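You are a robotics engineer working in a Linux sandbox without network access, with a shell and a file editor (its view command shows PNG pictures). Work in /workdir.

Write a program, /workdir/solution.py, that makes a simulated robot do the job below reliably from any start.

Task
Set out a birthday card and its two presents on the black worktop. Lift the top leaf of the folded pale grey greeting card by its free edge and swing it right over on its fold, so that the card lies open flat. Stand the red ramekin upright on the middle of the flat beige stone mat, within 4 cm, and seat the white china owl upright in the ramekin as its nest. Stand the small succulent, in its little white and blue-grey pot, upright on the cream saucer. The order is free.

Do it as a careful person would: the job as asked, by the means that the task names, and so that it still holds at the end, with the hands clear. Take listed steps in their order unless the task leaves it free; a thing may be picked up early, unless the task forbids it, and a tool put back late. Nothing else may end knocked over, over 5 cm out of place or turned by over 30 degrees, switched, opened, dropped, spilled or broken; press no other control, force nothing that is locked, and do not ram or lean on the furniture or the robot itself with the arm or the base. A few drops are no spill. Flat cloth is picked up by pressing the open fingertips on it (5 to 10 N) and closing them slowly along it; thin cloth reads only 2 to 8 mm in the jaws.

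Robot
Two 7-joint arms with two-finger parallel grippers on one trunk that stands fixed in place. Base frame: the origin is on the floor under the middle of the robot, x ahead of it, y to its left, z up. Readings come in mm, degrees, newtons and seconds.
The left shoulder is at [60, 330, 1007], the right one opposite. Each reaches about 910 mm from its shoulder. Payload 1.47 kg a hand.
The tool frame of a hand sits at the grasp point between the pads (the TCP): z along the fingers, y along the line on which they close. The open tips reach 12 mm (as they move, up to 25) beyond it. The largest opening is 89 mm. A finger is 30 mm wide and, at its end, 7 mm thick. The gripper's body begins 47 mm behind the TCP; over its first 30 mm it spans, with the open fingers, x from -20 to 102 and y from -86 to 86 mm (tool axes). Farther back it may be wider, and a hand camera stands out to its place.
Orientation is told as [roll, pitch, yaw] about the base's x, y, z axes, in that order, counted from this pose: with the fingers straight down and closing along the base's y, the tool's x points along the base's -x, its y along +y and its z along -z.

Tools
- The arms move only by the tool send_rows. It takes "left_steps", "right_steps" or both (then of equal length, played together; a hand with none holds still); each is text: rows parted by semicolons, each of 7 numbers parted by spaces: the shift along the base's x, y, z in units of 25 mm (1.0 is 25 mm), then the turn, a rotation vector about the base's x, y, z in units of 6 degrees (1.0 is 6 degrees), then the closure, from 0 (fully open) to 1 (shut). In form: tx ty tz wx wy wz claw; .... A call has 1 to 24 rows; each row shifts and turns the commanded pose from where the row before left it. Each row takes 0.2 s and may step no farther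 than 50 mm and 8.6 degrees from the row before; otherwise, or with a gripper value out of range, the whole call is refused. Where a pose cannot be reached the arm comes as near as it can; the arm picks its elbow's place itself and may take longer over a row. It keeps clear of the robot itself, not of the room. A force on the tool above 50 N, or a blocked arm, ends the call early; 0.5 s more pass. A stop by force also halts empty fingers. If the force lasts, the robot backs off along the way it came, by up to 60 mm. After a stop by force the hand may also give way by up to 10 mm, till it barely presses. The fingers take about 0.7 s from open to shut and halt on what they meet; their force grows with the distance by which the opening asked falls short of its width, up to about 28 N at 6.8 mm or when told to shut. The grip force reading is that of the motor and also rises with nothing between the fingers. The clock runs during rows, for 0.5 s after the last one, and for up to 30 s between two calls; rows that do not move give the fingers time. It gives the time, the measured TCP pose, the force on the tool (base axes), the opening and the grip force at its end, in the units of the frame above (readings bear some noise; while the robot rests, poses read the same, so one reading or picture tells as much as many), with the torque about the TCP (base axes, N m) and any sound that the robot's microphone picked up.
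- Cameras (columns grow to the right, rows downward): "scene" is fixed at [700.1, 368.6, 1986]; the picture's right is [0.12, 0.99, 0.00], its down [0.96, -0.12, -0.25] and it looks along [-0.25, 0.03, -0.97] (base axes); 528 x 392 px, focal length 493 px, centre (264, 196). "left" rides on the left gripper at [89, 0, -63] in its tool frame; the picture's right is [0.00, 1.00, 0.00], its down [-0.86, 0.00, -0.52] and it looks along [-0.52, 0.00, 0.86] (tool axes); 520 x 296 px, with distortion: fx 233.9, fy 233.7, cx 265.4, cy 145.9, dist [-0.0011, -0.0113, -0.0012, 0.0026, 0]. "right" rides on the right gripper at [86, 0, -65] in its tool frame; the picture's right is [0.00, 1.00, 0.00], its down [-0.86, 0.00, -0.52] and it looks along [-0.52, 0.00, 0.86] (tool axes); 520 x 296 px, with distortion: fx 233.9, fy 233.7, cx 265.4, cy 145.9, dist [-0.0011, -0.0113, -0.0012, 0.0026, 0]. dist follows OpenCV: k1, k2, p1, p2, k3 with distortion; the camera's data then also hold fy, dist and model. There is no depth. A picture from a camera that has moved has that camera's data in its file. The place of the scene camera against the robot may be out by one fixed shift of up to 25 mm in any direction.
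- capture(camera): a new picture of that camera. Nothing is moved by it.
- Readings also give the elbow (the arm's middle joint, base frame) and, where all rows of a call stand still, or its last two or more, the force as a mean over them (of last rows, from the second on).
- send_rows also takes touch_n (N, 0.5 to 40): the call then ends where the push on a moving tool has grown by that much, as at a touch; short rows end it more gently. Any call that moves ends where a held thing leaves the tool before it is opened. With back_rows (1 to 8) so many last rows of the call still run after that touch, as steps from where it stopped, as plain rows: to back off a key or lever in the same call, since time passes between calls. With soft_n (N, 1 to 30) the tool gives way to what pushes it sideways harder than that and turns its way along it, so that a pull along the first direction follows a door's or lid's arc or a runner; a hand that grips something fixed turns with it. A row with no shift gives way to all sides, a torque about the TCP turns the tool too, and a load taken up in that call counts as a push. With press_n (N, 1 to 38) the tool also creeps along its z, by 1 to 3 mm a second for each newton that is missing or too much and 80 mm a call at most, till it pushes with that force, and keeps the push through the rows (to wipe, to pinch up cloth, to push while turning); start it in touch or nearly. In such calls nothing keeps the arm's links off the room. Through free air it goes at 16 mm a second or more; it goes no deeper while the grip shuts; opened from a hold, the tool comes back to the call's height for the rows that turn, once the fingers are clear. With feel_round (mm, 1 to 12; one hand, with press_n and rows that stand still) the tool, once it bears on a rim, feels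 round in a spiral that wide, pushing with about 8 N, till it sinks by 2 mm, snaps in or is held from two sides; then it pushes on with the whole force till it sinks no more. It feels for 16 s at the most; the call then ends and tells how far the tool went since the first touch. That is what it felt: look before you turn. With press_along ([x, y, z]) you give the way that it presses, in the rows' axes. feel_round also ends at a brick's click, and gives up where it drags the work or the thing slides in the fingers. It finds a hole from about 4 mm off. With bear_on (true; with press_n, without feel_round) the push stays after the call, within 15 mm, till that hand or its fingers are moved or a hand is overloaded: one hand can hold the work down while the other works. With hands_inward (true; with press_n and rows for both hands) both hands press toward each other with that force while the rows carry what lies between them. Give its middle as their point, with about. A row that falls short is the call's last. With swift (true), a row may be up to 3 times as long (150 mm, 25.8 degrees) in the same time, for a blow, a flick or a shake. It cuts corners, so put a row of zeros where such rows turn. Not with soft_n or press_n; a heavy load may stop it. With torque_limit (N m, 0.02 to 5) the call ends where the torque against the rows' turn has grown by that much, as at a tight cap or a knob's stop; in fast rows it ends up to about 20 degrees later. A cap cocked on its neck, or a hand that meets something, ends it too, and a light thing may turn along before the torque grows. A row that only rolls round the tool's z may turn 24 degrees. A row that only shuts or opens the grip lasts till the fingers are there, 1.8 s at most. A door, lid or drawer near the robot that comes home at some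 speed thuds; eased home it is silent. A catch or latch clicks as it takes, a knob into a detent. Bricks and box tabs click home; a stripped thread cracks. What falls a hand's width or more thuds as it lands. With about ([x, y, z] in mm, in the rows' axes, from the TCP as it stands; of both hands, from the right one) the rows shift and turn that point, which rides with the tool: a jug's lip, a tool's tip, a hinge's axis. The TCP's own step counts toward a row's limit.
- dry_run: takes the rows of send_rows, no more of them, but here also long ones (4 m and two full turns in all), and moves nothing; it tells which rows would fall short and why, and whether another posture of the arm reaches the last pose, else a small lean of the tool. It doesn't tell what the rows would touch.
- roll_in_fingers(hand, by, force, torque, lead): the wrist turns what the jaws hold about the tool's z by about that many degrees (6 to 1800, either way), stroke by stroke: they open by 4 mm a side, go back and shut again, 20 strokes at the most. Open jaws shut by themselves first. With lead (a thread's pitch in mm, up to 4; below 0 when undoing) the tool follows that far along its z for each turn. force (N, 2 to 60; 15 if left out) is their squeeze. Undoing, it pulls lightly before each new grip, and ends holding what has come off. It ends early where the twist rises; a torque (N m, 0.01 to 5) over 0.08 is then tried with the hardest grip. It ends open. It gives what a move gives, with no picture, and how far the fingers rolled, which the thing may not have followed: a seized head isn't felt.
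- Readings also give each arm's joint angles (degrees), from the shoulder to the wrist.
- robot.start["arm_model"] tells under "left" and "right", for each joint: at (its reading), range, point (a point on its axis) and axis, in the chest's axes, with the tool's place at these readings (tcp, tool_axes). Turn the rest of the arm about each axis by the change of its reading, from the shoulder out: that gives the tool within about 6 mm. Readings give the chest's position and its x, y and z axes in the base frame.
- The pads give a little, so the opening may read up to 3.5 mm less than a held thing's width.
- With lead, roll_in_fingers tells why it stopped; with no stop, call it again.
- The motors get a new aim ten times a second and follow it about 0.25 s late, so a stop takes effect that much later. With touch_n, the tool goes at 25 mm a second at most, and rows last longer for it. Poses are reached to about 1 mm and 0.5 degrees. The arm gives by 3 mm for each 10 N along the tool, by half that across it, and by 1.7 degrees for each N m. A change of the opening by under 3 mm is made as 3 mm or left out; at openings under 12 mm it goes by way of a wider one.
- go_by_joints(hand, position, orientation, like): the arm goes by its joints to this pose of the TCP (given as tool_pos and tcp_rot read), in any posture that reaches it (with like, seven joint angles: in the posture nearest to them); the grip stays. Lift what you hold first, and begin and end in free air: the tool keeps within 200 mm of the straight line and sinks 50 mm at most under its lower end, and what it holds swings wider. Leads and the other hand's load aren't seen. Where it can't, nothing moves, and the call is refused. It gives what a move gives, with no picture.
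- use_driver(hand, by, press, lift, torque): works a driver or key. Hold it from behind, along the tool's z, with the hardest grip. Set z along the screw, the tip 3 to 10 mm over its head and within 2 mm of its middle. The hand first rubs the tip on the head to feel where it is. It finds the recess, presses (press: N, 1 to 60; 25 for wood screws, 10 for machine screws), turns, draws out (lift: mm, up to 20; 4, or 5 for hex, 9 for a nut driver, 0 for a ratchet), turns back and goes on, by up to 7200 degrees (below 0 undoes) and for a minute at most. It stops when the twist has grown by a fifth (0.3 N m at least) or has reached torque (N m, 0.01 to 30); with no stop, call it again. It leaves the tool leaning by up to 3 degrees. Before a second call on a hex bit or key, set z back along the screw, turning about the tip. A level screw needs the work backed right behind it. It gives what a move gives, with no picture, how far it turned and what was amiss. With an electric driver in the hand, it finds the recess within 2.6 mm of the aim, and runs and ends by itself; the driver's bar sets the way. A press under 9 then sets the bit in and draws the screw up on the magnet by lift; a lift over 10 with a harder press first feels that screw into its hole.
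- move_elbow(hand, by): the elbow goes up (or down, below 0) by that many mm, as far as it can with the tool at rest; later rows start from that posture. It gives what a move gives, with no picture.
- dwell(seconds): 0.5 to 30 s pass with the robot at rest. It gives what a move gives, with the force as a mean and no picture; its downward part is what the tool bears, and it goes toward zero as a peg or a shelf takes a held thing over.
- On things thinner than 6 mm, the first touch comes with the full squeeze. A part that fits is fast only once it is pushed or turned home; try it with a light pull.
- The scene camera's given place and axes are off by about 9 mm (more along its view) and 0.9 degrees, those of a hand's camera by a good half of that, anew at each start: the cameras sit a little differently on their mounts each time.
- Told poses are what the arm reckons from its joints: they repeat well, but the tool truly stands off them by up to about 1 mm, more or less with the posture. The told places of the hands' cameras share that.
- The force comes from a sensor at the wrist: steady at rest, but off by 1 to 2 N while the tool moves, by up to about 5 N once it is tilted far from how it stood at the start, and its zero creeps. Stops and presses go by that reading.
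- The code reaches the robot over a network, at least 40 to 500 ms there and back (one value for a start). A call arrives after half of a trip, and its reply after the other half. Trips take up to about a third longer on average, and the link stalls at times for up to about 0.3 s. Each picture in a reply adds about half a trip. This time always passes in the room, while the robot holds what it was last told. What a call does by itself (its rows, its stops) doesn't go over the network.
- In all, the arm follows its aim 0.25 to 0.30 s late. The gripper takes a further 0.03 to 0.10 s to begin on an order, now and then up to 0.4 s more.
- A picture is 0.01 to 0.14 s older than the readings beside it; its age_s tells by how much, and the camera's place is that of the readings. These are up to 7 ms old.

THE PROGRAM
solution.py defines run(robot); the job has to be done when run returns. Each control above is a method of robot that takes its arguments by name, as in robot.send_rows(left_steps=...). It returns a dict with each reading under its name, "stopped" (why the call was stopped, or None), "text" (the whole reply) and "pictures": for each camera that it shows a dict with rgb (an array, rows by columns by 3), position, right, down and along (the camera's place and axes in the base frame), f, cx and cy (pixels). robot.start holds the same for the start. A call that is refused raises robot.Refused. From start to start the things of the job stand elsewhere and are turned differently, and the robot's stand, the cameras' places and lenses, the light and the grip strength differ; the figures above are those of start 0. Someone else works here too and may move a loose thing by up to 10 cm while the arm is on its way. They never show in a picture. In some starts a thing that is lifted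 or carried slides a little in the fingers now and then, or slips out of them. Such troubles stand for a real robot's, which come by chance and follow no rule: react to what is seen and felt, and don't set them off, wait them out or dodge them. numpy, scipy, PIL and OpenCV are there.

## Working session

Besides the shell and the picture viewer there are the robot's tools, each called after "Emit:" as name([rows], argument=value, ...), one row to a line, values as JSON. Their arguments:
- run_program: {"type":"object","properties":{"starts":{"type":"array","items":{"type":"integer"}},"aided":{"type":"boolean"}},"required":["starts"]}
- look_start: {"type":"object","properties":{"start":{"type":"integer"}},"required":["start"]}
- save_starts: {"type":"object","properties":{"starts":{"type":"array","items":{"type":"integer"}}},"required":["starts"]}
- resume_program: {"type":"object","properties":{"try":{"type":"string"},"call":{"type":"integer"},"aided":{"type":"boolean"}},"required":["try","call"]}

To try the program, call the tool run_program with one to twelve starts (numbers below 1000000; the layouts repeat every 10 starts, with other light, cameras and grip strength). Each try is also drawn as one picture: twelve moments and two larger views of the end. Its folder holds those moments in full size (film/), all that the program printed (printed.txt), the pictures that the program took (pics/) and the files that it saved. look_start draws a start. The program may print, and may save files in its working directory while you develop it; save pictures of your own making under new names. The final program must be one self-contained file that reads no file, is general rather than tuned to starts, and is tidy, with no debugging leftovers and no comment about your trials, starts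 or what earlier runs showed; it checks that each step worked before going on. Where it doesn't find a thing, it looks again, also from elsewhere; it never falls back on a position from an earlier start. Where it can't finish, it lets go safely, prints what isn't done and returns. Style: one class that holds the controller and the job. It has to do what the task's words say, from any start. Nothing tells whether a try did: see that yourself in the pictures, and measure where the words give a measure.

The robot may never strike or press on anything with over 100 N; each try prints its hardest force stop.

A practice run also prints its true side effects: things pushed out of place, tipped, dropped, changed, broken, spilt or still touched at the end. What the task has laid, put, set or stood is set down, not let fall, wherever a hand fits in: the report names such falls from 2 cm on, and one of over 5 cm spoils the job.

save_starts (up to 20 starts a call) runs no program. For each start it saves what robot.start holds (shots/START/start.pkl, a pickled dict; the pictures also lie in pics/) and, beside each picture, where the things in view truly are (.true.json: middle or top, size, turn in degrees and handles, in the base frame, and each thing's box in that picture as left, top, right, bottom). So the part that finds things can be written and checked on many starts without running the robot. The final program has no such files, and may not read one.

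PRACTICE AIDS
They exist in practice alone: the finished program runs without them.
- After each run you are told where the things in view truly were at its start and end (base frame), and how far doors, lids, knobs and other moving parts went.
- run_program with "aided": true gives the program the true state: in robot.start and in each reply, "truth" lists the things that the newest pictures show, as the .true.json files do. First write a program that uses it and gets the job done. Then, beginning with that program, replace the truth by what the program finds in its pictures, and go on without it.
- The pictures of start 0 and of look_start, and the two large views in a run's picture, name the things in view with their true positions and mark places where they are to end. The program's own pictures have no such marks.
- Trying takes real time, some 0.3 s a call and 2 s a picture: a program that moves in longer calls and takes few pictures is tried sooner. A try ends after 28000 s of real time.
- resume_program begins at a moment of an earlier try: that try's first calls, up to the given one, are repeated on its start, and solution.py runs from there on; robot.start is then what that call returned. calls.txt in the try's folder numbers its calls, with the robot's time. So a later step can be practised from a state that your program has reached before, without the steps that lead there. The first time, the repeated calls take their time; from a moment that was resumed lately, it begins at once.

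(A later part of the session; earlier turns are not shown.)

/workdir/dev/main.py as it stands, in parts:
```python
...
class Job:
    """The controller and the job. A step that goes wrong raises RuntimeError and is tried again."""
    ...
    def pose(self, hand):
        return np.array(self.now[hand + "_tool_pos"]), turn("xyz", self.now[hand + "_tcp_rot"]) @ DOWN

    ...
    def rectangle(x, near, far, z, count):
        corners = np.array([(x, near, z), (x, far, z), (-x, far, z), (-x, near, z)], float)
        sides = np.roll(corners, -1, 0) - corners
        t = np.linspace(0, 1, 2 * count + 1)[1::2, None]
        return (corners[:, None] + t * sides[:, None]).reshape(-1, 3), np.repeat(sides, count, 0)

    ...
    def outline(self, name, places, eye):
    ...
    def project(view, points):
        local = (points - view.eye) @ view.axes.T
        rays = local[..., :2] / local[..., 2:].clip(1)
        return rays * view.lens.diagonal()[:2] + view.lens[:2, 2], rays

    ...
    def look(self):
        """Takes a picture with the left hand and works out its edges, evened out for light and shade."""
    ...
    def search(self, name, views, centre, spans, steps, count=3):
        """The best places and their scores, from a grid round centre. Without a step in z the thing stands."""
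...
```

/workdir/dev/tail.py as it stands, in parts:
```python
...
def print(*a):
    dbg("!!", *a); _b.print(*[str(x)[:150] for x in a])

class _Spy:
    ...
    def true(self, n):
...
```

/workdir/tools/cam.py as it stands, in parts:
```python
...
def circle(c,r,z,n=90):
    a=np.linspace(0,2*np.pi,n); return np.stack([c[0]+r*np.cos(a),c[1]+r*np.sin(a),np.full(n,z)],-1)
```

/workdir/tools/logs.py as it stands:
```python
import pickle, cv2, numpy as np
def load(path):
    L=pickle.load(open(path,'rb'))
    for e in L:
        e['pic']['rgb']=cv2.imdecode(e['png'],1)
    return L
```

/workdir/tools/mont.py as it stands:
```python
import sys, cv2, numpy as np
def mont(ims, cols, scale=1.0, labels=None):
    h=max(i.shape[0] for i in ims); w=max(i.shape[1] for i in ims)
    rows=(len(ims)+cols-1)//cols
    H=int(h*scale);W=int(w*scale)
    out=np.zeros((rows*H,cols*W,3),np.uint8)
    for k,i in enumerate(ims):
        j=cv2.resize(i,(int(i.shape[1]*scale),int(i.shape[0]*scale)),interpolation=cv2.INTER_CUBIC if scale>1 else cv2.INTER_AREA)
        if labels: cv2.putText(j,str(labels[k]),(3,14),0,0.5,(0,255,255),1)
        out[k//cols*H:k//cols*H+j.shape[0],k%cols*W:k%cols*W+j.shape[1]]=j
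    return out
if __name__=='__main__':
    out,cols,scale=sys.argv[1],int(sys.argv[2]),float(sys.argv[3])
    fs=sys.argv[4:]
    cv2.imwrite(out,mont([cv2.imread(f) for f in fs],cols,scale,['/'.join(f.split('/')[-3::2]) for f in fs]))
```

Emit:
run_program(starts=[54,60], aided=true)

```text
start 54: the program ran to its end; ended at 654 s after 386 calls; force stops 0; side effects: none; picture: runs/010_start54/film.png
truly, at the start (base frame, mm): greeting card back leaf middle [400.0, 195.0, 951.0], turned to 31.9 degrees (shut 0.0, open 180.0); ramekin middle [454.0, 468.0, 933.0], turned 129.0 degrees; stone plant mat middle [570.0, 798.0, 914.0], turned 15.0 degrees; white china owl middle [644.0, 514.0, 958.0], turned 93.0 degrees; ramekin top [454.0, 468.0, 918.0], turned 129.0 degrees; small succulent middle [537.0, 212.0, 956.0], turned -53.0 degrees; saucer top [525.0, 13.0, 916.0], turned -11.0 degrees; saucer middle [525.0, 13.0, 920.0], turned -11.0 degrees; greeting card middle [400.0, 207.0, 910.0], turned 0.0 degrees; two-tone candle jar middle [777.0, 561.0, 965.0], turned -90.0 degrees; front left hob knob middle [360.0, -205.0, 862.0], turned to 0.0 degrees (shut 0.0, open -270.0)
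truly, at the end (base frame, mm): greeting card back leaf middle [399.0, 207.0, 974.0], turned to 57.2 degrees (shut 0.0, open 180.0); ramekin middle [519.0, 558.0, 933.0], turned 116.0 degrees; stone plant mat middle [570.0, 798.0, 914.0], turned 15.0 degrees; white china owl middle [517.0, 558.0, 966.0], turned 102.0 degrees; small succulent middle [524.0, 14.0, 963.0], turned -73.0 degrees; saucer top [525.0, 13.0, 916.0], turned -11.0 degrees; greeting card middle [399.0, 242.0, 910.0], turned 0.0 degrees; scone middle [688.0, -318.0, 985.0]; scone middle [743.0, -383.0, 1064.0]; scone middle [729.0, -346.0, 1024.0]; rear right hob knob middle [360.0, -345.0, 862.0], turned to 0.0 degrees (shut 0.0, open -270.0); rear left hob knob middle [360.0, -275.0, 862.0], turned to 0.0 degrees (shut 0.0, open -270.0); front right hob knob middle [360.0, -415.0, 862.0], turned to 0.0 degrees (shut 0.0, open -270.0); scone middle [728.0, -386.0, 985.0]; front left hob knob middle [360.0, -205.0, 862.0], turned to 0.0 degrees (shut 0.0, open -270.0); scone middle [754.0, -424.0, 1024.0]
truly, parts that move: greeting card back leaf turns from 0 (shut) to 180 (open) degrees: 31.9 at the start, 31.8 to 57.4 on the way, 57.2 at the end; front left hob knob turns from 0 (shut) to -270 (open) degrees: 0 at the start, 0 to 0 on the way, 0 at the end; rear right hob knob turns from 0 (shut) to -270 (open) degrees: 0 at the start, 0 to 0 on the way, 0 at the end; rear left hob knob turns from 0 (shut) to -270 (open) degrees: 0 at the start, 0 to 0 on the way, 0 at the end; front right hob knob turns from 0 (shut) to -270 (open) degrees: 0 at the start, 0 to 0 on the way, 0 at the end; left unit top drawer slides from 0 (shut) to 420 (open) mm: 0 at the start, 0 to 0 on the way, 0 at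 the end; star lamp button slides from 0 (shut) to 4 (open) mm: -0 at the start, -0 to -0 on the way, -0 at the end
Trouble: the mat doesn't show under the ramekin
Trouble: the mat doesn't show under the ramekin
Trouble: the mat doesn't show under the ramekin
Trouble: the mat doesn't show under the ramekin
Trouble: the mat doesn't show under the ramekin
Trouble: the mat doesn't show under the ramekin
Trouble: the mat doesn't show under the ramekin
Not done: the card open flat, the ramekin on the mat

start 60: the program ran to its end; ended at 544 s after 331 calls; force stops 0; side effects: none; picture: runs/010_start60/film.png
truly, at the start (base frame, mm): greeting card back leaf middle [400.0, 195.0, 951.0], turned to 31.9 degrees (shut 0.0, open 180.0); ramekin middle [405.0, 435.0, 933.0], turned 44.0 degrees; stone plant mat middle [540.0, 748.0, 914.0], turned 1.0 degrees; white china owl middle [672.0, 416.0, 958.0], turned -82.0 degrees; ramekin top [405.0, 435.0, 918.0], turned 44.0 degrees; small succulent middle [560.0, 390.0, 956.0], turned -124.0 degrees; saucer top [682.0, 184.0, 916.0], turned 166.0 degrees; greeting card middle [400.0, 207.0, 910.0], turned 0.0 degrees; front left hob knob middle [360.0, -205.0, 862.0], turned to 0.0 degrees (shut 0.0, open -270.0); rear left hob knob middle [360.0, -275.0, 862.0], turned to 0.0 degrees (shut 0.0, open -270.0); saucer middle [682.0, 184.0, 920.0], turned 166.0 degrees
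truly, at the end (base frame, mm): greeting card back leaf middle [403.0, 69.0, 910.0], turned to 180.0 degrees (shut 0.0, open 180.0); ramekin middle [447.0, 528.0, 933.0], turned 67.0 degrees; stone plant mat middle [540.0, 748.0, 914.0], turned 1.0 degrees; white china owl middle [446.0, 527.0, 966.0], turned -63.0 degrees; small succulent middle [682.0, 182.0, 963.0], turned -144.0 degrees; greeting card middle [403.0, 217.0, 910.0], turned 0.0 degrees; scone middle [688.0, -318.0, 985.0]; scone middle [743.0, -383.0, 1064.0]; scone middle [729.0, -346.0, 1024.0]; rear right hob knob middle [360.0, -345.0, 862.0], turned to 0.0 degrees (shut 0.0, open -270.0); rear left hob knob middle [360.0, -275.0, 862.0], turned to 0.0 degrees (shut 0.0, open -270.0); front right hob knob middle [360.0, -415.0, 862.0], turned to 0.0 degrees (shut 0.0, open -270.0); front left hob knob middle [360.0, -205.0, 862.0], turned to 0.0 degrees (shut 0.0, open -270.0); scone middle [754.0, -424.0, 1024.0]; scone middle [732.0, -465.0, 985.0]; top left oven knob middle [360.0, -505.0, 862.0], turned to 0.0 degrees (shut 0.0, open 270.0)
truly, parts that move: greeting card back leaf turns from 0 (shut) to 180 (open) degrees: 31.9 at the start, 31.9 to 180 on the way, 180 at the end; front left hob knob turns from 0 (shut) to -270 (open) degrees: 0 at the start, 0 to 0 on the way, 0 at the end; rear left hob knob turns from 0 (shut) to -270 (open) degrees: 0 at the start, 0 to 0 on the way, 0 at the end; rear right hob knob turns from 0 (shut) to -270 (open) degrees: 0 at the start, 0 to 0 on the way, 0 at the end; front right hob knob turns from 0 (shut) to -270 (open) degrees: 0 at the start, 0 to 0 on the way, 0 at the end; left unit top drawer slides from 0 (shut) to 420 (open) mm: 0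 at the start, 0 to 0 on the way, 0 at the end; star lamp button slides from 0 (shut) to 4 (open) mm: -0 at the start, -0 to -0 on the way, -0 at the end; top left oven knob turns from 0 (shut) to 270 (open) degrees: 0 at the start, 0 to 0 on the way, 0 at the end
Trouble: the mat doesn't show under the ramekin
Trouble: the mat doesn't show under the ramekin
Trouble: the mat doesn't show under the ramekin
Trouble: the mat doesn't show under the ramekin
Trouble: the mat doesn't show under the ramekin
Trouble: the mat doesn't show under the ramekin
Trouble: the mat doesn't show under the ramekin
Not done: the ramekin on the mat
```

```bash
cd /workdir; cut -c1-170 runs/010_start60/dbg.txt | sed -n 1,110p
```

```text
#0 t=5.8 survey<find<calibrate<calibrate [ 352.9  256.8 1286.5] j3 8.1
#1 t=8.6 survey<find<calibrate<calibrate [ 342.   442.2 1288.5] j3 -5.7
#2 t=10.5 survey<find<calibrate<calibrate [ 220.4  588.  1286.3] j3 -21.2
    cand ramekin [([399.0, 426.0], 0.45), ([628.0, 693.0], 0.21), ([628.0, -142.0], 0.2)] err [-5.9 -9.5  0. ] !! BIG
#3 t=15.8 view<inspect<find<calibrate [ 374.3  428.2 1115.2] j3 -3.2
    spot ramekin 0.75 err [-7.6 -8.2  0. ] !! BIG  0.0s
#4 t=17.5 view<calibrate<calibrate<achieve [ 367.3  309.2 1122.2] j3 10.2
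#5 t=20.3 view<calibrate<calibrate<achieve [ 453.1  445.4 1070.3] j3 -8.6
#6 t=23.1 view<calibrate<calibrate<achieve [ 350.2  460.3 1069.4] j3 -19.5
#7 t=27.5 view<calibrate<calibrate<achieve [ 403.   426.6 1070.5] j3 5.0
mount [7.55, 4.79, 1.64, 0.32, -0.21, -0.12] err [ 0.1 -0.2  0. ]
#8 t=29.9 survey<overview<achieve<run [ 353.9  256.1 1286.3] j3 16.4
#9 t=32.5 survey<overview<achieve<run [ 341.7  441.9 1286.7] j3 2.3
#10 t=34.5 survey<overview<achieve<run [ 220.3  587.2 1287.5] j3 -13.5
    cand mat [([537.0, 746.0], 0.84), ([520.0, 762.0], 0.37), ([520.0, 762.0], 0.37)] err [-3.1 -2.4  0. ]
    cand saucer [([681.0, 183.0], 0.85), ([390.0, 209.0], 0.25), ([417.0, 219.0], 0.25)] err [-0.9 -1.1  0. ]
    spot ramekin 0.62 err [-1.1  0.5  0. ]  0.0s
    cand succulent [([560.0, 390.0], 0.72), ([743.0, 546.0], 0.44), ([800.0, 460.0], 0.28)] err [ 0.4 -0.5  0.5]
    cand owl [([674.0, 415.0], 0.6), ([639.0, 163.0], 0.39), ([811.0, 455.0], 0.39)] err [ 1.6 -1.4  0. ]
    cand card [([399.0, 133.0], 0.63), ([646.0, 117.0], 0.3), ([664.0, 105.0], 0.29)] err [-0.6  0.   0.  -0.4  0.3]
#11 t=56.8 view<inspect<find<is_put [ 498.8  732.  1094.6] j3 -12.5
    spot mat 0.78 err [-0.5 -0.9  0. ]  0.0s
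#12 t=60.1 view<inspect<find<is_put [ 380.7  437.2 1114. ] j3 0.6
    spot ramekin 0.74 err [-0.5 -0.2  0. ]  0.0s
#13 t=62.4 survey<overview<put<achieve [ 353.9  256.6 1286.8] j3 14.7
#14 t=65.2 survey<overview<put<achieve [ 340.8  442.9 1286.7] j3 0.6
#15 t=67.1 survey<overview<put<achieve [ 220.5  587.4 1287.4] j3 -13.9
    spot mat 0.84 err [-2.6 -2.6  0. ]  0.0s
    spot saucer 0.86 err [-0.9  0.   0. ]  0.0s
    spot ramekin 0.61 err [-1.1  0.9  0. ]  0.1s
    spot succulent 0.73 err [ 0.4 -0.1  0.5]  0.0s
    spot owl 0.6 err [ 2. -1.  0.]  0.0s
    spot card 0.64 err [0.3 0.9 0.  0.  0.3]  0.1s
grasp ramekin (0, -1) [  0.8 257.1  -7.9] [13.5 41.4  1. ]
#16 t=70.3 confirm<pick<put<achieve [ 398.7  395.6 1055.3] j3 4.8
    spot ramekin 0.75 err [-0.1 -0.   0. ]  0.0s
#17 t=75.7 confirm<pick<put<achieve [399.3 396.2 950.1] j3 4.1
    spot ramekin 0.61 err [-0.3 -0.8  0. ]  0.0s
#18 t=78.5 watch_load<watch_load<carry<put [399.  396.3 980.7] j3 3.8
    load ramekin slid 0 h 27 err [-1.4  0.1 -1.2] tilt 4 w 7.6 F [-0.2, -0.1, -1.9]
    spot owl 0.0 err [ 2. -1.  0.]  0.2s
    spot succulent 0.0 err [ 0.4 -0.1  0.5]  0.1s
    spot saucer 0.0 err [-0.9  0.   0. ]  0.1s
    spot mat 0.0 err [-2.6 -2.6  0. ]  0.2s
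    spot card 0.4 err [-1.8  2.1  0.  -0.5  0.3]  0.4s
#19 t=81.7 watch_load<watch_load<carry<put [451.2 495.  983.5] j3 -1.7
    load ramekin slid 0 h 30 err [-0.8  0.6 -0.7] tilt 3 w 7.6 F [-0.1, 0.1, -1.9]
    spot owl 0.0 err [ 2. -1.  0.]  0.2s
    spot succulent 0.0 err [ 0.4 -0.1  0.5]  0.1s
    spot saucer 0.0 err [-0.9  0.   0. ]  0.1s
    spot mat 0.42 err [-1.2 -3.9  0. ]  0.2s
#20 t=84.5 watch_load<watch_load<carry<put [504.2 595.3 984. ] j3 -6.5
    load ramekin slid 0 h 31 err [-0.3  0.7 -0.5] tilt 4 w 7.6 F [-0.1, 0.0, -1.6]
    spot owl 0.0 err [ 2. -1.  0.]  0.2s
    spot succulent 0.27 err [6.4 4.  0.5] !! BIG  0.1s
    spot mat 0.35 err [-0.7 -3.9  0. ]  0.2s
#21 t=87.9 watch_load<watch_load<carry<put [540.6 704.  982.9] j3 -9.5
    load ramekin slid 0 h 29 err [-1.2  0.3 -0.6] tilt 4 w 7.6 F [0.0, 0.1, -1.5]
    spot owl 0.0 err [ 2. -1.  0.]  0.2s
    spot succulent 0.0 err [6.4 4.  0.5] !! BIG  0.1s
    spot mat 0.0 err [-0.7 -3.9  0. ]  0.2s
!! Trouble: the mat doesn't show under the ramekin
    lower ramekin 1.4 err [-0.4  0.4 -0.6] F [-0.1, 0.0, -1.5]
#22 t=104.9 view<inspect<find<is_put [ 500.8  730.6 1092.1] j3 -22.0
    spot mat 0.83 err [ 0.1 -0.9  0. ]  0.0s
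#23 t=107.1 view<inspect<find<is_put [ 429.8  530.  1116.1] j3 -13.6
    spot ramekin 0.76 err [ 0.3 -0.4  0. ]  0.0s
#24 t=109.9 survey<overview<put<achieve [ 354.5  257.3 1286.8] j3 8.2
#25 t=111.9 survey<overview<put<achieve [ 340.9  443.6 1287. ] j3 -7.7
#26 t=114.8 survey<overview<put<achieve [ 221.5  585.6 1287.1] j3 -20.3
    spot mat 0.82 err [-2.6 -2.2  0. ]  0.0s
    spot saucer 0.86 err [-1.8 -0.2  0. ]  0.0s
    spot ramekin 0.62 err [ 0.3 -0.6  0. ]  0.0s
    spot succulent 0.74 err [ 0.  -0.7  0.5]  0.1s
    spot owl 0.61 err [ 1.1 -1.2  0. ]  0.1s
    spot card 0.65 err [-0.2  0.8  0.   0.   0.3]  0.1s
grasp ramekin (0, -1) [  0.2 196.1   2.2] [13.5 41.2  1.1]
#27 t=118.4 confirm<pick<put<achieve [ 455.1  493.1 1055.4] j3 -9.0
    spot ramekin 0.75 err [ 0.3 -0.4  0. ]  0.0s
#28 t=123.9 confirm<pick<put<achieve [455.6 493.1 949.4] j3 -9.2
    spot ramekin 0.69 err [ 0.5 -1.2  0. ]  0.0s
#29 t=126.7 watch_load<watch_load<carry<put [455.9 493.4 981.2] j3 -9.3
    load ramekin slid 0 h 27 err [-0.2  0.2 -0.7] tilt 4 w 7.6 F [-0.1, 0.0, -1.6]
    spot owl 0.0 err [ 1.1 -1.2  0. ]  0.2s
    spot succulent 0.35 err [-2.1  0.2  0.5]  0.1s
    spot saucer 0.0 err [-1.8 -0.2  0. ]  0.1s
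    spot mat 0.0 err [-2.6 -2.2  0. ]  0.2s
#30 t=129.5 watch_load<watch_load<carry<put [505.1 593.1 982.3] j3 -13.9
    load ramekin slid 0 h 29 err [ 0.3  0.6 -1. ] tilt 4 w 7.6 F [0.0, 0.3, -1.4]
    spot owl 0.22 err [  9.9 -13.9   0. ] !! BIG !! JUMP 0.3s
    spot succulent 0.23 err [7.9 1.6 0.5] !! BIG  0.2s
    spot saucer 0.0 err [-1.8 -0.2  0. ]  0.1s
    spot mat 0.39 err [-0.1 -3.9  0. ]  0.2s
#31 t=132.9 watch_load<watch_load<carry<put [541.3 704.7 983.1] j3 -15.9
    load ramekin slid 0 h 30 err [ 0.4  0.  -1.4] tilt 4 w 7.6 F [0.0, 0.1, -1.5]
    spot owl 0.0 err [  9.9 -13.9   0. ] !! BIG  0.2s
    spot succulent 0.0 err [7.9 1.6 0.5] !! BIG  0.1s
    spot mat 0.0 err [-0.1 -3.9  0. ]  0.2s
!! Trouble: the mat doesn't show under the ramekin
    lower ramekin 1.1 err [-0.1  0.2 -0.9] F [0.0, 0.2, -1.8]
#32 t=149.7 view<inspect<find<is_put [ 503.3  728.9 1094.7] j3 -21.9
    spot mat 0.77 err [-0.5 -0.7  0. ]  0.0s
#33 t=152.6 view<inspect<find<is_put [ 429.5  530.9 1114.2] j3 -13.7
    spot ramekin 0.76 err [ 0.1 -0.9  0. ]  0.0s
#34 t=155.3 survey<overview<put<achieve [ 354.1  256.5 1287. ] j3 8.4
#35 t=158.0 survey<overview<put<achieve [ 340.9  442.4 1286.4] j3 -7.2
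#36 t=160.1 survey<overview<put<achieve [ 220.5  587.6 1287.7] j3 -20.9
    spot mat 0.83 err [-2.6 -2.9  0. ]  0.0s
    spot saucer 0.86 err [-1.4 -0.2  0. ]  0.0s
    spot ramekin 0.61 err [ 0.3 -1.3  0. ]  0.1s
```

```bash
cd /workdir; grep -n "card\|!!\|pinch" runs/010_start54/dbg.txt | cut -c1-170 | tail -70
```

```text
148:    spot card 0.65 err [ 0.1 -1.7  0.   0.2  0.9]  0.1s
160:    spot owl 0.44 err [ 6.4 -8.1  0. ] !! BIG  0.3s
164:    spot owl 0.31 err [ 10.9 -22.9   0. ] !! BIG !! JUMP 0.3s
168:    spot owl 0.0 err [ 10.9 -22.9   0. ] !! BIG  0.2s
170:!! Trouble: the mat doesn't show under the ramekin
183:    spot owl 0.65 err [-0.4 -2.6  0. ] !! JUMP 0.1s
184:    spot card 0.66 err [ 0.3 -1.3  0.   0.4  0.9]  0.0s
196:    spot owl 0.44 err [ 7.1 -8.6  0. ] !! BIG  0.2s
200:    spot owl 0.31 err [  9.4 -18.    0. ] !! BIG  0.2s
204:    spot owl 0.0 err [  9.4 -18.    0. ] !! BIG  0.2s
206:!! Trouble: the mat doesn't show under the ramekin
219:    spot owl 0.64 err [ 0.2 -2.4  0. ] !! JUMP 0.1s
220:    spot card 0.66 err [ 0.3 -1.7  0.   0.4  0.9]  0.0s
242:!! Trouble: the mat doesn't show under the ramekin
256:    spot card 0.66 err [ 0.3 -1.7  0.   0.2  0.9]  0.1s
278:!! Trouble: the mat doesn't show under the ramekin
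296:    spot card 0.65 err [-0.2 -1.5  0.   0.1  0.9]  0.1s
332:    spot card 0.66 err [ 0.3 -1.7  0.   0.2  0.9]  0.1s
341:    spot card 0.25 err [-0.2 -3.8  0.  -0.4  0.9]  0.4s
345:    spot card 0.0 err [-0.2 -3.8  0.  -0.4  0.9]  0.4s
349:    spot card 0.0 err [-0.2 -3.8  0.  -0.4  0.9]  0.4s
360:    spot card 0.61 err [-0.1 -0.9  0.   0.   0.6]  0.0s
361:card [399.9 132.1 910.    0.   32.5] shift [-16.   0.   0.]
362:#118 t=520.5 confirm<raise_leaf<open_card<achieve [ 399.5  301.9 1020.1] j3 -14.2
363:    spot card 0.57 err [-1.6  0.4  0.  -1.   0.6]  0.4s
364:#119 t=522.8 confirm<raise_leaf<open_card<achieve [401.  258.6 990.1] j3 -10.1
365:    spot card 0.52 err [-1.2  0.2  0.  -0.9  0.6]  0.4s
366:    pinch left 0.3 err [-1.2  0.2  0.  -0.9  0.7] [-10.2, -13.0, -10.2, 139.1, 50.1, 85.1, 139.8]
369:    spot card 0.68 err [-0.9 -1.2  0.   0.1  0.5]  0.0s
370:card [399.1 131.8 910.   -0.5  57.2] shift [-16.   0.   0.]
371:#122 t=537.4 confirm<hold_card<open_card<achieve [ 413.4  313.3 1010.3] j3 -6.1
372:    spot card 0.57 err [-0.8  0.1  0.  -0.1  0.5]  0.5s
373:#123 t=541.8 confirm<hold_card<open_card<achieve [412.3 271.  932.4] j3 -1.5
374:    spot card 0.46 err [-0.4  1.   0.   0.1  0.5]  0.4s
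377:    spot card 0.68 err [-0.9 -0.9  0.  -0.5  0.3]  0.0s
378:card [397.1 135.1 910.   -0.5  54.5] shift [-12.   0.   0.]
379:#126 t=554.6 confirm<hold_card<open_card<achieve [ 410.8  317.8 1011.2] j3 -4.7
380:    spot card 0.6 err [-0.8  0.2  0.  -0.5  0.3]  0.0s
381:#127 t=558.5 confirm<hold_card<open_card<achieve [410.6 274.  932.3] j3 -0.1
382:    spot card 0.42 err [ 0.   1.5  0.  -0.2  0.3]  0.4s
383:!! MOVED card [396.0, 210.0, 910.0] 0.0 -> [397.0, 218.0, 910.0] 0.0 t 562.9 tcp [398.5, 299.5, 1070.0]
386:    spot card 0.64 err [ 0.  -0.6  0.   0.   0.2]  0.0s
387:card [396.  143.4 910.    0.   45.8] shift [-12.   0.   0.]
388:#130 t=571.6 confirm<raise_leaf<open_card<achieve [ 396.2  283.3 1054.7] j3 -2.2
389:    spot card 0.55 err [-0.9 -0.6  0.  -1.1  0.2]  0.4s
390:#131 t=573.9 confirm<raise_leaf<open_card<achieve [ 397.   246.3 1017.2] j3 1.7
391:    spot card 0.64 err [ 0.   0.2  0.  -0.5  0.2]  0.0s
392:    pinch left 0.3 err [0.  0.2 0.  0.1 0. ] [-15.3, -22.2, 1.7, 138.0, 43.8, 81.6, 151.7]
395:    spot card 0.69 err [-0.8 -0.9  0.  -0.4  0.5]  0.0s
396:card [397.2 145.1 910.   -0.4  57.8] shift [-12.   0.   0.]
397:#134 t=587.7 confirm<hold_card<open_card<achieve [ 411.5  327.8 1011.3] j3 -4.0
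398:    spot card 0.57 err [-0.2  0.2  0.  -0.4  0.5]  0.5s
399:#135 t=592.2 confirm<hold_card<open_card<achieve [410.5 283.9 932.3] j3 0.4
400:    spot card 0.43 err [0.4 1.2 0.  0.  0.5]  0.4s
403:    spot card 0.66 err [-0.8 -0.9  0.  -0.4  0.4]  0.0s
404:card [396.2 149.1 910.   -0.4  53.2] shift [-12.   0.   0.]
405:#138 t=604.8 confirm<hold_card<open_card<achieve [ 409.7  331.  1011.2] j3 -2.9
406:    spot card 0.58 err [-0.8  0.4  0.  -0.5  0.4]  0.4s
407:#139 t=609.2 confirm<hold_card<open_card<achieve [409.  287.9 932.4] j3 1.5
408:    spot card 0.4 err [-0.2  1.1  0.  -0.4  0.4]  0.4s
409:!! MOVED card [396.0, 224.0, 910.0] 0.0 -> [397.0, 241.0, 910.0] 0.0 t 613.8 tcp [396.9, 313.7, 1069.4]
412:    spot card 0.63 err [ 0.2 -0.5  0.   0.2  0.1]  0.0s
413:card [397.2 165.5 910.    0.2  48. ] shift [-12.   8.   0.]
414:#142 t=622.8 confirm<raise_leaf<open_card<achieve [ 396.3  300.3 1060.7] j3 -0.3
415:    spot card 0.52 err [-1.2 -0.3  0.  -0.9  0.1]  0.4s
416:#143 t=625.3 confirm<raise_leaf<open_card<achieve [ 396.9  264.5 1021.4] j3 3.5
417:    spot card 0.56 err [-0.7  0.1  0.  -0.6  0.1]  0.4s
418:    pinch left 0.3 err [-0.7  0.1  0.  -0.1  0.1] [-19.4, -22.2, 3.5, 136.2, 41.4, 83.4, 151.2]
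421:    spot card 0.68 err [-1.1 -0.6  0.   0.1  0.3]  0.0s
430:!! Not done: the card open flat, the ramekin on the mat
```

```bash
cd /workdir; cat > tools/show.py <<'EOF'
import sys; sys.path.insert(0,'/workdir/tools'); sys.path.insert(0,'/workdir/dev')
import numpy as np, cv2, importlib
from logs import load
from mont import mont
import main as M
class Fake:
    Refused=Exception
    def __init__(s,e): s.e=e; s.start=e['state']
    def capture(s,camera): return {"pictures":{"left":s.e['pic']}}
def job_at(e):
    j=M.Job(Fake(e)); j.mount=e['mount']; j.at={k:v.copy() for k,v in e['at'].items()}
    return j
def draw(e,names=None,scale=1):
    j=job_at(e); v=j.look()
    im=np.ascontiguousarray(e['pic']['rgb'][...,::-1]).copy()
    mask=v.edges[:v.rows,:,2]
    im[mask<.5]=(im[mask<.5]*0.6+np.array([60,0,0])).astype(np.uint8)
    for n,p in j.at.items():
        if names and n not in names: continue
        if e['load'] and e['load'][0]==n:
            pt,rot=j.pose('left'); p=np.array([*pt+rot@e['load'][1],0,0])
        pts,d,sh,l=j.outline(n,p[None],v.eye)
        px=j.project(v,pts)[0][0]; sh=(sh+0*pts[...,0])[0]
        for (u,w),s in zip(px,sh):
            if abs(u)<2000 and abs(w)<2000: cv2.circle(im,(int(round(u)),int(round(w))),1,(0,255,0) if s else (0,0,255),-1)
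    return im
if __name__=='__main__':
    L=load(sys.argv[1]+'/log.pkl'); idx=[int(a) for a in sys.argv[2:]]
    cv2.imwrite('/workdir/view/a.png',mont([draw(L[i]) for i in idx],3 if len(idx)>4 else 2,1.0,[f"{i} {L[i]['tag'][:28]}" for i in idx]))
EOF
python3 tools/show.py runs/010_start60 16 17 18 19 20 21 30 31 32
```

```text
(no output)
```

View /workdir/view/a.png

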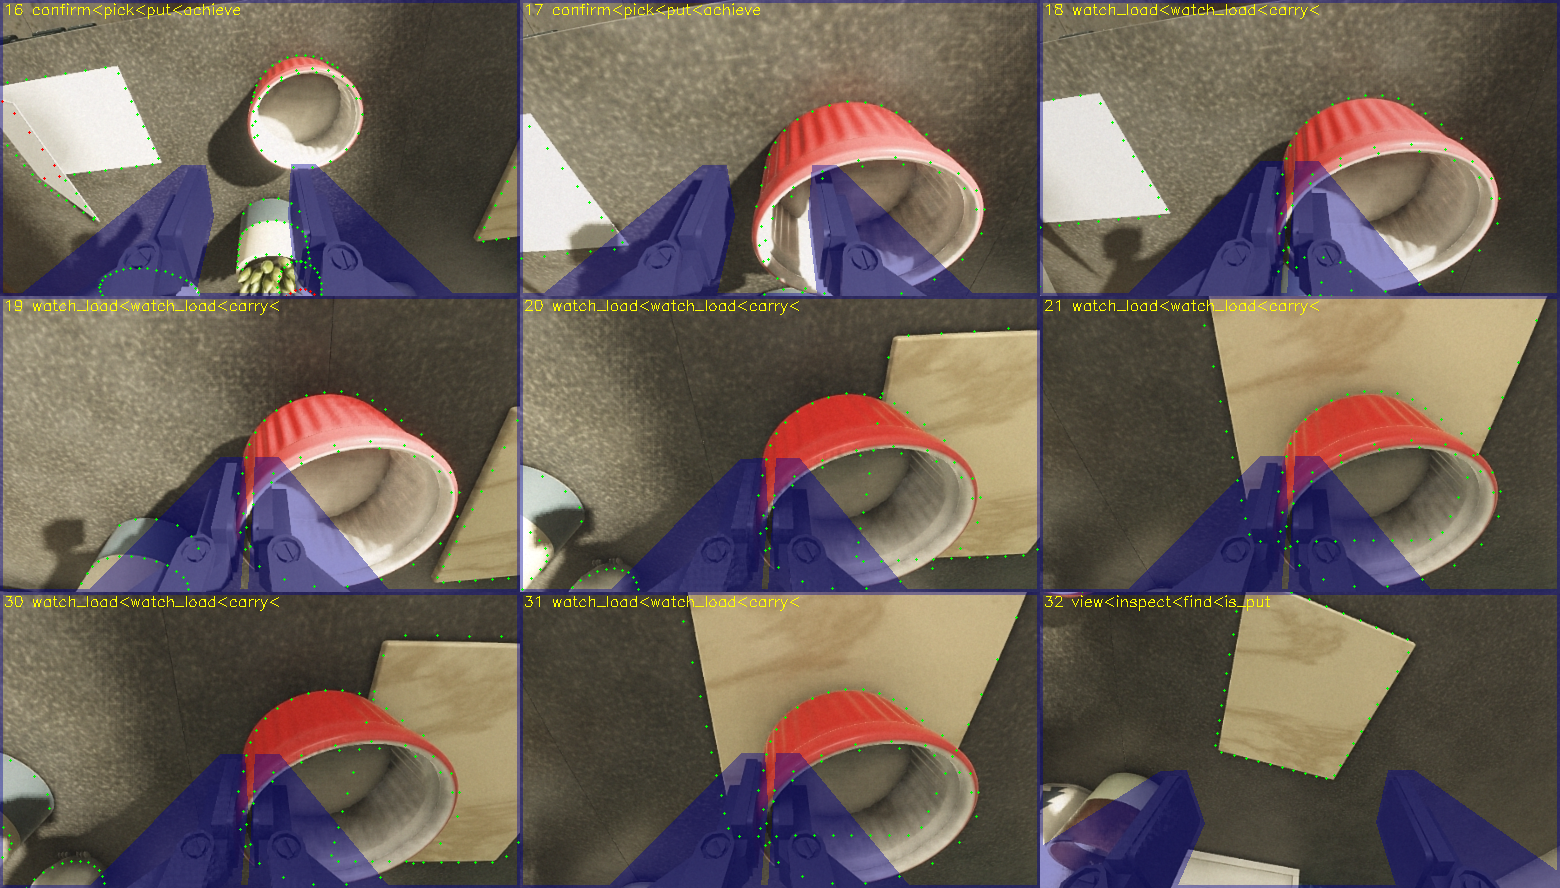

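```bash
cd /workdir; python3 - <<'EOF'
import json,glob,collections
d=collections.defaultdict(set)
for f in sorted(glob.glob('shots/*/pics/*scene*.true.json')):
    j=json.load(open(f))
    things=j if isinstance(j,list) else j.get('things',j)
    for t in things:
        if 'size' in t: d[t['name']].add(tuple(t['size']))
for k,v in d.items():
    if any(w in k for w in ('mat','ramekin','owl','succ','saucer','card')): print(k,sorted(v))
EOF
python3 - <<'EOF'
import sys; sys.path.insert(0,'/workdir/tools')
from show import *
for run in ('010_start60','010_start54'):
  L=load(f'/workdir/runs/{run}/log.pkl')
  for i,e in enumerate(L):
    if e['tag'].startswith('view<inspect') and e['mount'] is not None and 'mat' in e['at'] and i<40:
        j=job_at(e); v=j.look(); t=e['truth']['mat']
        p=np.array([*t['centre'][:2],910,t['yaw'],0])
        if np.abs(j.project(v,p[:3])[1]).max()>.4: continue
        best=[]
        for a in np.arange(94,104,1):
          for b in np.arange(76,86,1):
            j.rectangle=lambda x,n,f,z,c,a=a,b=b: M.Job.rectangle(a,-b,b,z,c)
            pl,s=j.search('mat',[v],p,(3,3,0,0,0),(3,3,0,1,0),1)[0]
            best.append((round(s,3),a,b,(pl-p).round(1).tolist()))
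        print(run,i,t.get('size'),sorted(best)[-2:])
EOF
```

```text
ramekin [(58.0, 58.0), (90.0, 88.0, 46.0)]
stone plant mat [(200.0, 165.0, 8.0)]
white china owl [(62.0, 62.0, 96.0)]
small succulent [(78.0, 78.0, 93.0)]
saucer [(70.0, 70.0), (150.0, 148.0, 20.0)]
greeting card [(105.0, 17.0, 147.0)]
010_start60 11 [200.0, 165.0, 8.0] [(np.float64(0.868), np.int64(99), np.int64(82), [-1.1, -0.9, 0.0, 0.1, 0.0]), (np.float64(0.877), np.int64(99), np.int64(81), [-1.3, -0.9, 0.0, -0.1, 0.0])]
010_start60 22 [200.0, 165.0, 8.0] [(np.float64(0.868), np.int64(100), np.int64(82), [0.2, -0.9, 0.0, 0.0, 0.0]), (np.float64(0.881), np.int64(99), np.int64(82), [-0.6, -0.9, 0.0, 0.0, 0.0])]
010_start60 32 [200.0, 165.0, 8.0] [(np.float64(0.869), np.int64(99), np.int64(82), [-0.9, -0.9, 0.0, 0.0, 0.0]), (np.float64(0.884), np.int64(99), np.int64(81), [-1.1, -0.9, 0.0, 0.1, 0.0])]
010_start54 11 [200.0, 165.0, 8.0] [(np.float64(0.876), np.int64(101), np.int64(82), [0.0, -1.1, 0.0, 0.2, 0.0]), (np.float64(0.899), np.int64(100), np.int64(82), [-0.8, -1.3, 0.0, 0.3, 0.0])]
010_start54 23 [200.0, 165.0, 8.0] [(np.float64(0.875), np.int64(99), np.int64(82), [-1.5, -2.2, 0.0, 0.3, 0.0]), (np.float64(0.901), np.int64(100), np.int64(82), [-0.8, -2.1, 0.0, 0.2, 0.0])]
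010_start54 34 [200.0, 165.0, 8.0] [(np.float64(0.884), np.int64(100), np.int64(81), [-0.6, -2.4, 0.0, 0.2, 0.0]), (np.float64(0.891), np.int64(100), np.int64(82), [-0.6, -2.1, 0.0, 0.2, 0.0])]
```

```bash
cd /workdir; for r in 60 54; do echo == $r; awk '/^grasp (owl|succulent)/{p=1} /lower/{if(p)print; p=0} p' runs/010_start$r/dbg.txt | grep -v " 0.0 err" | cut -c1-130; done; grep -n "card\|!!\|pinch" runs/010_start60/dbg.txt | cut -c1-150 | tail -22
```

```text
== 60
grasp owl (0, 0) [  1.7  23.1 -17.1] [ 16.6 168.3   2. ]
#89 t=393.4 confirm<pick<put<achieve [ 672.8  414.9 1082.6] j3 -1.8
    spot owl 0.62 err [ 0.7 -0.6  0. ]  0.0s
#90 t=399.5 confirm<pick<put<achieve [673.  414.7 975.5] j3 -2.5
    spot owl 0.51 err [ 1.4 -1.2  0. ]  0.2s
#91 t=403.1 watch_load<watch_load<carry<put [ 672.6  415.3 1005.1] j3 -2.8
    load owl slid 0 h 29 err [ 1.9 -0.8 -0.7] tilt 0 w 56.2 F [-0.7, -0.1, -1.1]
    spot succulent 0.25 err [ 0.6 -0.5  0.5]  0.1s
    spot saucer 0.31 err [-4.2  0.9  0. ]  0.1s
#92 t=405.5 watch_load<watch_load<carry<put [ 657.3  485.1 1006.2] j3 -5.2
    load owl slid 0 h 30 err [ 1.7 -1.  -0.6] tilt 0 w 56.2 F [-0.6, 0.1, -0.8]
    spot succulent 0.41 err [ 0.4 -0.5  0.5]  0.1s
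    spot saucer 0.35 err [-3.3  3.8  0. ]  0.1s
#93 t=408.0 watch_load<watch_load<carry<put [ 586.5  525.  1006. ] j3 -8.3
    load owl slid 0 h 30 err [ 1.8 -0.9  0.2] tilt 0 w 56.2 F [-0.3, 0.1, -0.8]
    spot succulent 0.71 err [-0.8 -0.5  0.5]  0.0s
    spot mat 0.29 err [-0.9 -2.6  0. ]  0.2s
#94 t=410.9 watch_load<watch_load<carry<put [ 516.6  524.7 1040.3] j3 -10.0
    load owl slid 0 h 65 err [ 2.3 -0.5  0.5] tilt 0 w 56.2 F [-0.4, 0.4, -1.0]
    spot ramekin 0.45 err [ 0.8 -1.7  0. ]  0.2s
    spot succulent 0.77 err [ 0.  -0.9  0.5]  0.0s
    spot mat 0.53 err [-0.1 -2.9  0. ]  0.2s
#95 t=414.1 watch_load<watch_load<carry<put [ 447.8  525.7 1039.6] j3 -10.9
    load owl slid 0 h 64 err [ 1.9 -0.1  0.8] tilt 0 w 56.2 F [-0.5, -0.2, -0.1]
    spot ramekin 0.72 err [ 0.8 -0.6  0. ]  0.0s
    spot succulent 0.42 err [-0.6  0.2  0.5]  0.1s
    spot mat 0.6 err [-1.2 -4.2  0. ]  0.2s
    lower owl 0.4 err [1.1 0.3 0.4] F [-0.2, 0.2, 0.9]
grasp succulent (10, 0) [  1.8 180.8 -18.2] [  3.8  65.4 -38.2]
#103 t=442.5 confirm<pick<put<achieve [ 542.   396.1 1066.4] j3 -3.4
    spot succulent 0.76 err [ 0.6 -0.3  0.5]  0.0s
#104 t=448.8 confirm<pick<put<achieve [560.8 388.9 962.5] j3 -2.8
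    spot succulent 0.59 err [ 0.8 -1.2  0.5]  0.0s
#105 t=451.9 watch_load<watch_load<carry<put [560.4 388.3 992.1] j3 -2.8
    load succulent slid 0 h 29 err [ 0.4 -0.9 -0.1] tilt 0 w 78.1 F [-0.4, 0.2, -2.0]
#106 t=454.2 watch_load<watch_load<carry<put [611.  314.4 992.8] j3 1.4
    load succulent slid 0 h 30 err [ 1.5 -0.3  0.6] tilt 1 w 78.1 F [-0.2, 0.4, -1.7]
#107 t=456.9 watch_load<watch_load<carry<put [ 680.   184.3 1000.4] j3 6.0
    load succulent slid 0 h 38 err [ 0.8 -0.6  1.2] tilt 0 w 78.1 F [-0.2, 0.3, -2.4]
    spot saucer 0.66 err [ 0.6 -2.1  0. ]  0.0s
#108 t=458.2 watch_load<watch_load<carry<put [ 682.2  181.7 1000.7] j3 6.1
    load succulent slid 0 h 38 err [ 0.4 -0.4 -0.5] tilt 0 w 78.1 F [-0.4, 0.1, -1.8]
    spot saucer 0.67 err [ 0.4 -1.3  0. ]  0.0s
    lower succulent 0.5 err [ 0.3 -0.7  0. ] F [0.0, 0.2, -1.1]
== 54
grasp owl (0, 0) [ 0.8 28.9 -7.7] [ 16.5 108.4   1.3]
#96 t=437.2 confirm<pick<put<achieve [ 644.5  511.5 1081. ] j3 -7.9
    spot owl 0.59 err [ 1.5 -1.1  0. ]  0.0s
#97 t=442.5 confirm<pick<put<achieve [645.6 512.7 978.2] j3 -8.6
    spot owl 0.55 err [ 2.2 -2.2  0. ]  0.0s
#98 t=446.1 watch_load<watch_load<carry<put [ 644.8  513.3 1007. ] j3 -8.9
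    load owl slid 0 h 29 err [ 2.7 -0.8 -0.1] tilt 0 w 55.9 F [0.2, 0.1, -1.9]
#99 t=448.9 watch_load<watch_load<carry<put [ 588.4  521.2 1042.5] j3 -10.9
    load owl slid 0 h 64 err [ 2.9  0.2 -0.6] tilt 1 w 55.9 F [-0.1, -0.1, -1.7]
    spot ramekin 0.48 err [ 0.1 -0.2  0. ]  0.0s
#100 t=451.5 watch_load<watch_load<carry<put [ 518.   558.  1043.1] j3 -14.0
    load owl slid 0 h 65 err [ 2.  -0.2  0. ] tilt 0 w 55.9 F [0.1, -0.1, -1.5]
    spot ramekin 0.79 err [ 0.1 -0.8  0. ]  0.0s
    spot mat 0.46 err [-1.5 -2.4  0. ]  0.2s
    lower owl 0.2 err [ 2.6 -0.5  0.2] F [-0.3, -0.1, 0.2]
grasp succulent (0, 0) [  3.9 138.3 -39.2] [  6.   75.6 -59.6]
#108 t=482.6 confirm<pick<put<achieve [ 537.6  211.6 1066.4] j3 16.6
    spot succulent 0.71 err [-0.4 -1.2  0.5]  0.0s
#109 t=488.7 confirm<pick<put<achieve [536.2 209.6 962.4] j3 16.3
    spot succulent 0.71 err [ 0.7 -1.4  0.5]  0.0s
#110 t=492.1 watch_load<watch_load<carry<put [536.1 210.3 992. ] j3 16.2
    load succulent slid 0 h 29 err [ 0.6 -1.1 -0.1] tilt 0 w 77.5 F [0.1, 0.1, -3.1]
    spot saucer 0.22 err [-0.8 -1.5  0. ]  0.1s
    spot card 0.25 err [-0.2 -3.8  0.  -0.4  0.9]  0.4s
#111 t=495.0 watch_load<watch_load<carry<put [544.  151.2 993. ] j3 19.0
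    load succulent slid 0 h 30 err [ 1.7 -1.5 -0.1] tilt 1 w 77.5 F [0.0, -0.1, -3.1]
    spot saucer 0.47 err [-0.6 -1.3  0. ]  0.1s
#112 t=497.9 watch_load<watch_load<carry<put [ 533.7   91.9 1000.6] j3 21.8
    load succulent slid 0 h 38 err [ 1.  -1.5  0.5] tilt 0 w 77.5 F [0.0, 0.1, -3.0]
    spot saucer 0.38 err [-0.6 -1.1  0. ]  0.1s
#113 t=501.4 watch_load<watch_load<carry<put [ 524.2   13.1 1000.5] j3 24.5
    load succulent slid 0 h 38 err [ 0.6 -1.6  0.4] tilt 0 w 77.5 F [0.1, 0.0, -2.9]
    spot saucer 0.76 err [-0.4 -1.5  0. ]  0.0s
    lower succulent 0.4 err [ 1.2 -2.  -0.1] F [0.2, -0.2, -2.4]
257:    spot card 0.65 err [-0.1  0.4  0.   0.1  0.3]  0.1s
280:!! Trouble: the mat doesn't show under the ramekin
298:    spot card 0.64 err [-0.2  0.9  0.   0.1  0.3]  0.1s
347:    spot card 0.63 err [0.1 1.3 0.  0.1 0.3]  0.0s
372:    spot card 0.64 err [ 0.8 -0.6  0.  -0.2  0.1]  0.0s
373:card [400.8 132.4 910.   -0.2  32. ] shift [0. 0. 0.]
374:#113 t=476.8 confirm<raise_leaf<open_card<achieve [ 402.1  304.1 1017.6] j3 -18.8
375:    spot card 0.62 err [ 0.6 -1.7  0.   0.8  0.1]  0.0s
376:#114 t=478.6 confirm<raise_leaf<open_card<achieve [398.7 257.4 989.7] j3 -14.3
377:    spot card 0.51 err [ 1.1 -1.1  0.   0.9  0.1]  0.4s
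378:    pinch left 0.4 err [ 1.1 -0.1  0.   0.3  0.1] [-6.1, -15.2, -14.3, 141.4, 50.7, 82.7, 141.1]
381:    spot card 0.69 err [ 0.1 -0.7  0.  -0.4  0.5]  0.0s
382:card [400.1 133.3 910.    0.1  57.8] shift [0. 0. 0.]
383:#117 t=492.6 confirm<hold_card<open_card<achieve [ 411.6  315.4 1010.6] j3 -11.1
384:    spot card 0.76 err [-0.2  0.2  0.  -0.6  0.5]  0.0s
385:#118 t=496.5 confirm<hold_card<open_card<achieve [411.9 272.1 932.3] j3 -6.8
386:    spot card 0.58 err [-0.2  0.2  0.  -0.4  0.5]  0.3s
387:    pinch right 0.4 err [ -1.2   0.2   0.    0.1 -32.3] !! BIG [47.6, 18.1, 9.5, 78.8, -3.1, 83.4, -123.3]
388:!! MOVED card [403.0, 208.0, 910.0] 0.0 -> [403.0, 217.0, 910.0] 0.0 t 520.1 tcp [411.7, 297.9, 1069.4]
391:    spot card 0.84 err [ 0.1  0.2  0.  -0.2 -0.2]  0.0s
402:    spot card 0.83 err [ 0.1  0.2  0.  -0.2 -0.2]  0.0s
403:!! Not done: the ramekin on the mat
```

```bash
cd /workdir; grep -n "def card\|def open_card\|def raise\|shift" dev/m3.py | head -30; awk '/def (open_card|card|do_card)/{p=1} p' dev/m3.py | head -90
```

```text
104:            shift, spin = goal - point, Rotation.from_matrix(aim @ rot.T).as_rotvec(degrees=True)
105:            count = int(np.ceil(max(np.linalg.norm(shift) / step, np.linalg.norm(spin) / twist, 1e-3)))
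106:            rows += [[*shift / count / 25, *spin / count / 6, 1 - self.opening[hand] / FULL]] * count
357:        shift = np.array([-max(0, 14 - near), 0, 0])
361:            self.follow("left", [(p + shift * (a - angle) / (57 - angle), r)], step=12); self.st("lift")
401:    def open_card(self):
    def open_card(self):
        for _ in range(5):
            hinge, heading, angle = self.card
            self.opening["left"] = FULL
            self.rest("left", bearing(hinge))
            self.travel("left", *self.view_pose(hinge + [0, 40, 20], 290, bearing(hinge) - 15))
            self.look("card a"); self.st("a")
            if self.card[2] > 174: return
            self.travel("left", *self.view_pose(hinge + [0, 40, 20], 290, -80))
            self.look("card b")
            try:
                if self.card[2] < 50: self.lift_leaf()
                elif self.card[2] < 100: self.swing_leaf()
                else: print("!! ANGLE", self.card); return
            except Trouble as why:
                print("!! TROUBLE card", why)
                self.grip("left", 36); self.rise("left"); self.rest("right", 0)

    def survey(self, tag):
        for b in (-14, 22, 58):
            self.travel("left", SHOULDER["left"] + turn("z", b) @ np.array([295, 0, 280.0]), attitude(b - 15, 2))
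            self.look(tag)

    def run(self):
        self.rest("right", 0)
        self.rest("left", -10)
        self.survey("survey")
        for off, dist, aside in ((20, 290, 0.45), (80, 190, -0.3), (150, 200, 0.3), (20, 190, 0)):
            c = self.at["ramekin"]
            self.travel("left", *self.view_pose(c + 30 * UP, dist, bearing(c) - off, aside))
            self.look("calib")
        for name, base in (("ramekin", "mat"), ("owl", "ramekin"), ("succulent", "saucer")):
            for _ in range(5):
                try:
                    c = self.at[base]
                    if base != "ramekin":
                        self.travel("left", *self.view_pose(c, 290, bearing(c) - 20)); self.look("target " + base)
                    self.put(name, base)
                    break
                except Trouble as why:
                    print("!! TROUBLE", name, why)
                    self.set_down(name)
                    self.look("after trouble " + name); self.rel("after", name)
                    self.busy = None
                    if self.truth[name]["tilt"] > 30: break
        self.open_card()
        self.survey("final")
        print("END", {n: (t["centre"], t.get("tilt")) for n, t in self.truth.items() if n in THINGS}, self.card)

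def run(robot):
    job = Job(robot)
    try:
        job.run()
    finally:
        pickle.dump(job.log, open("log.pkl", "wb"))
```

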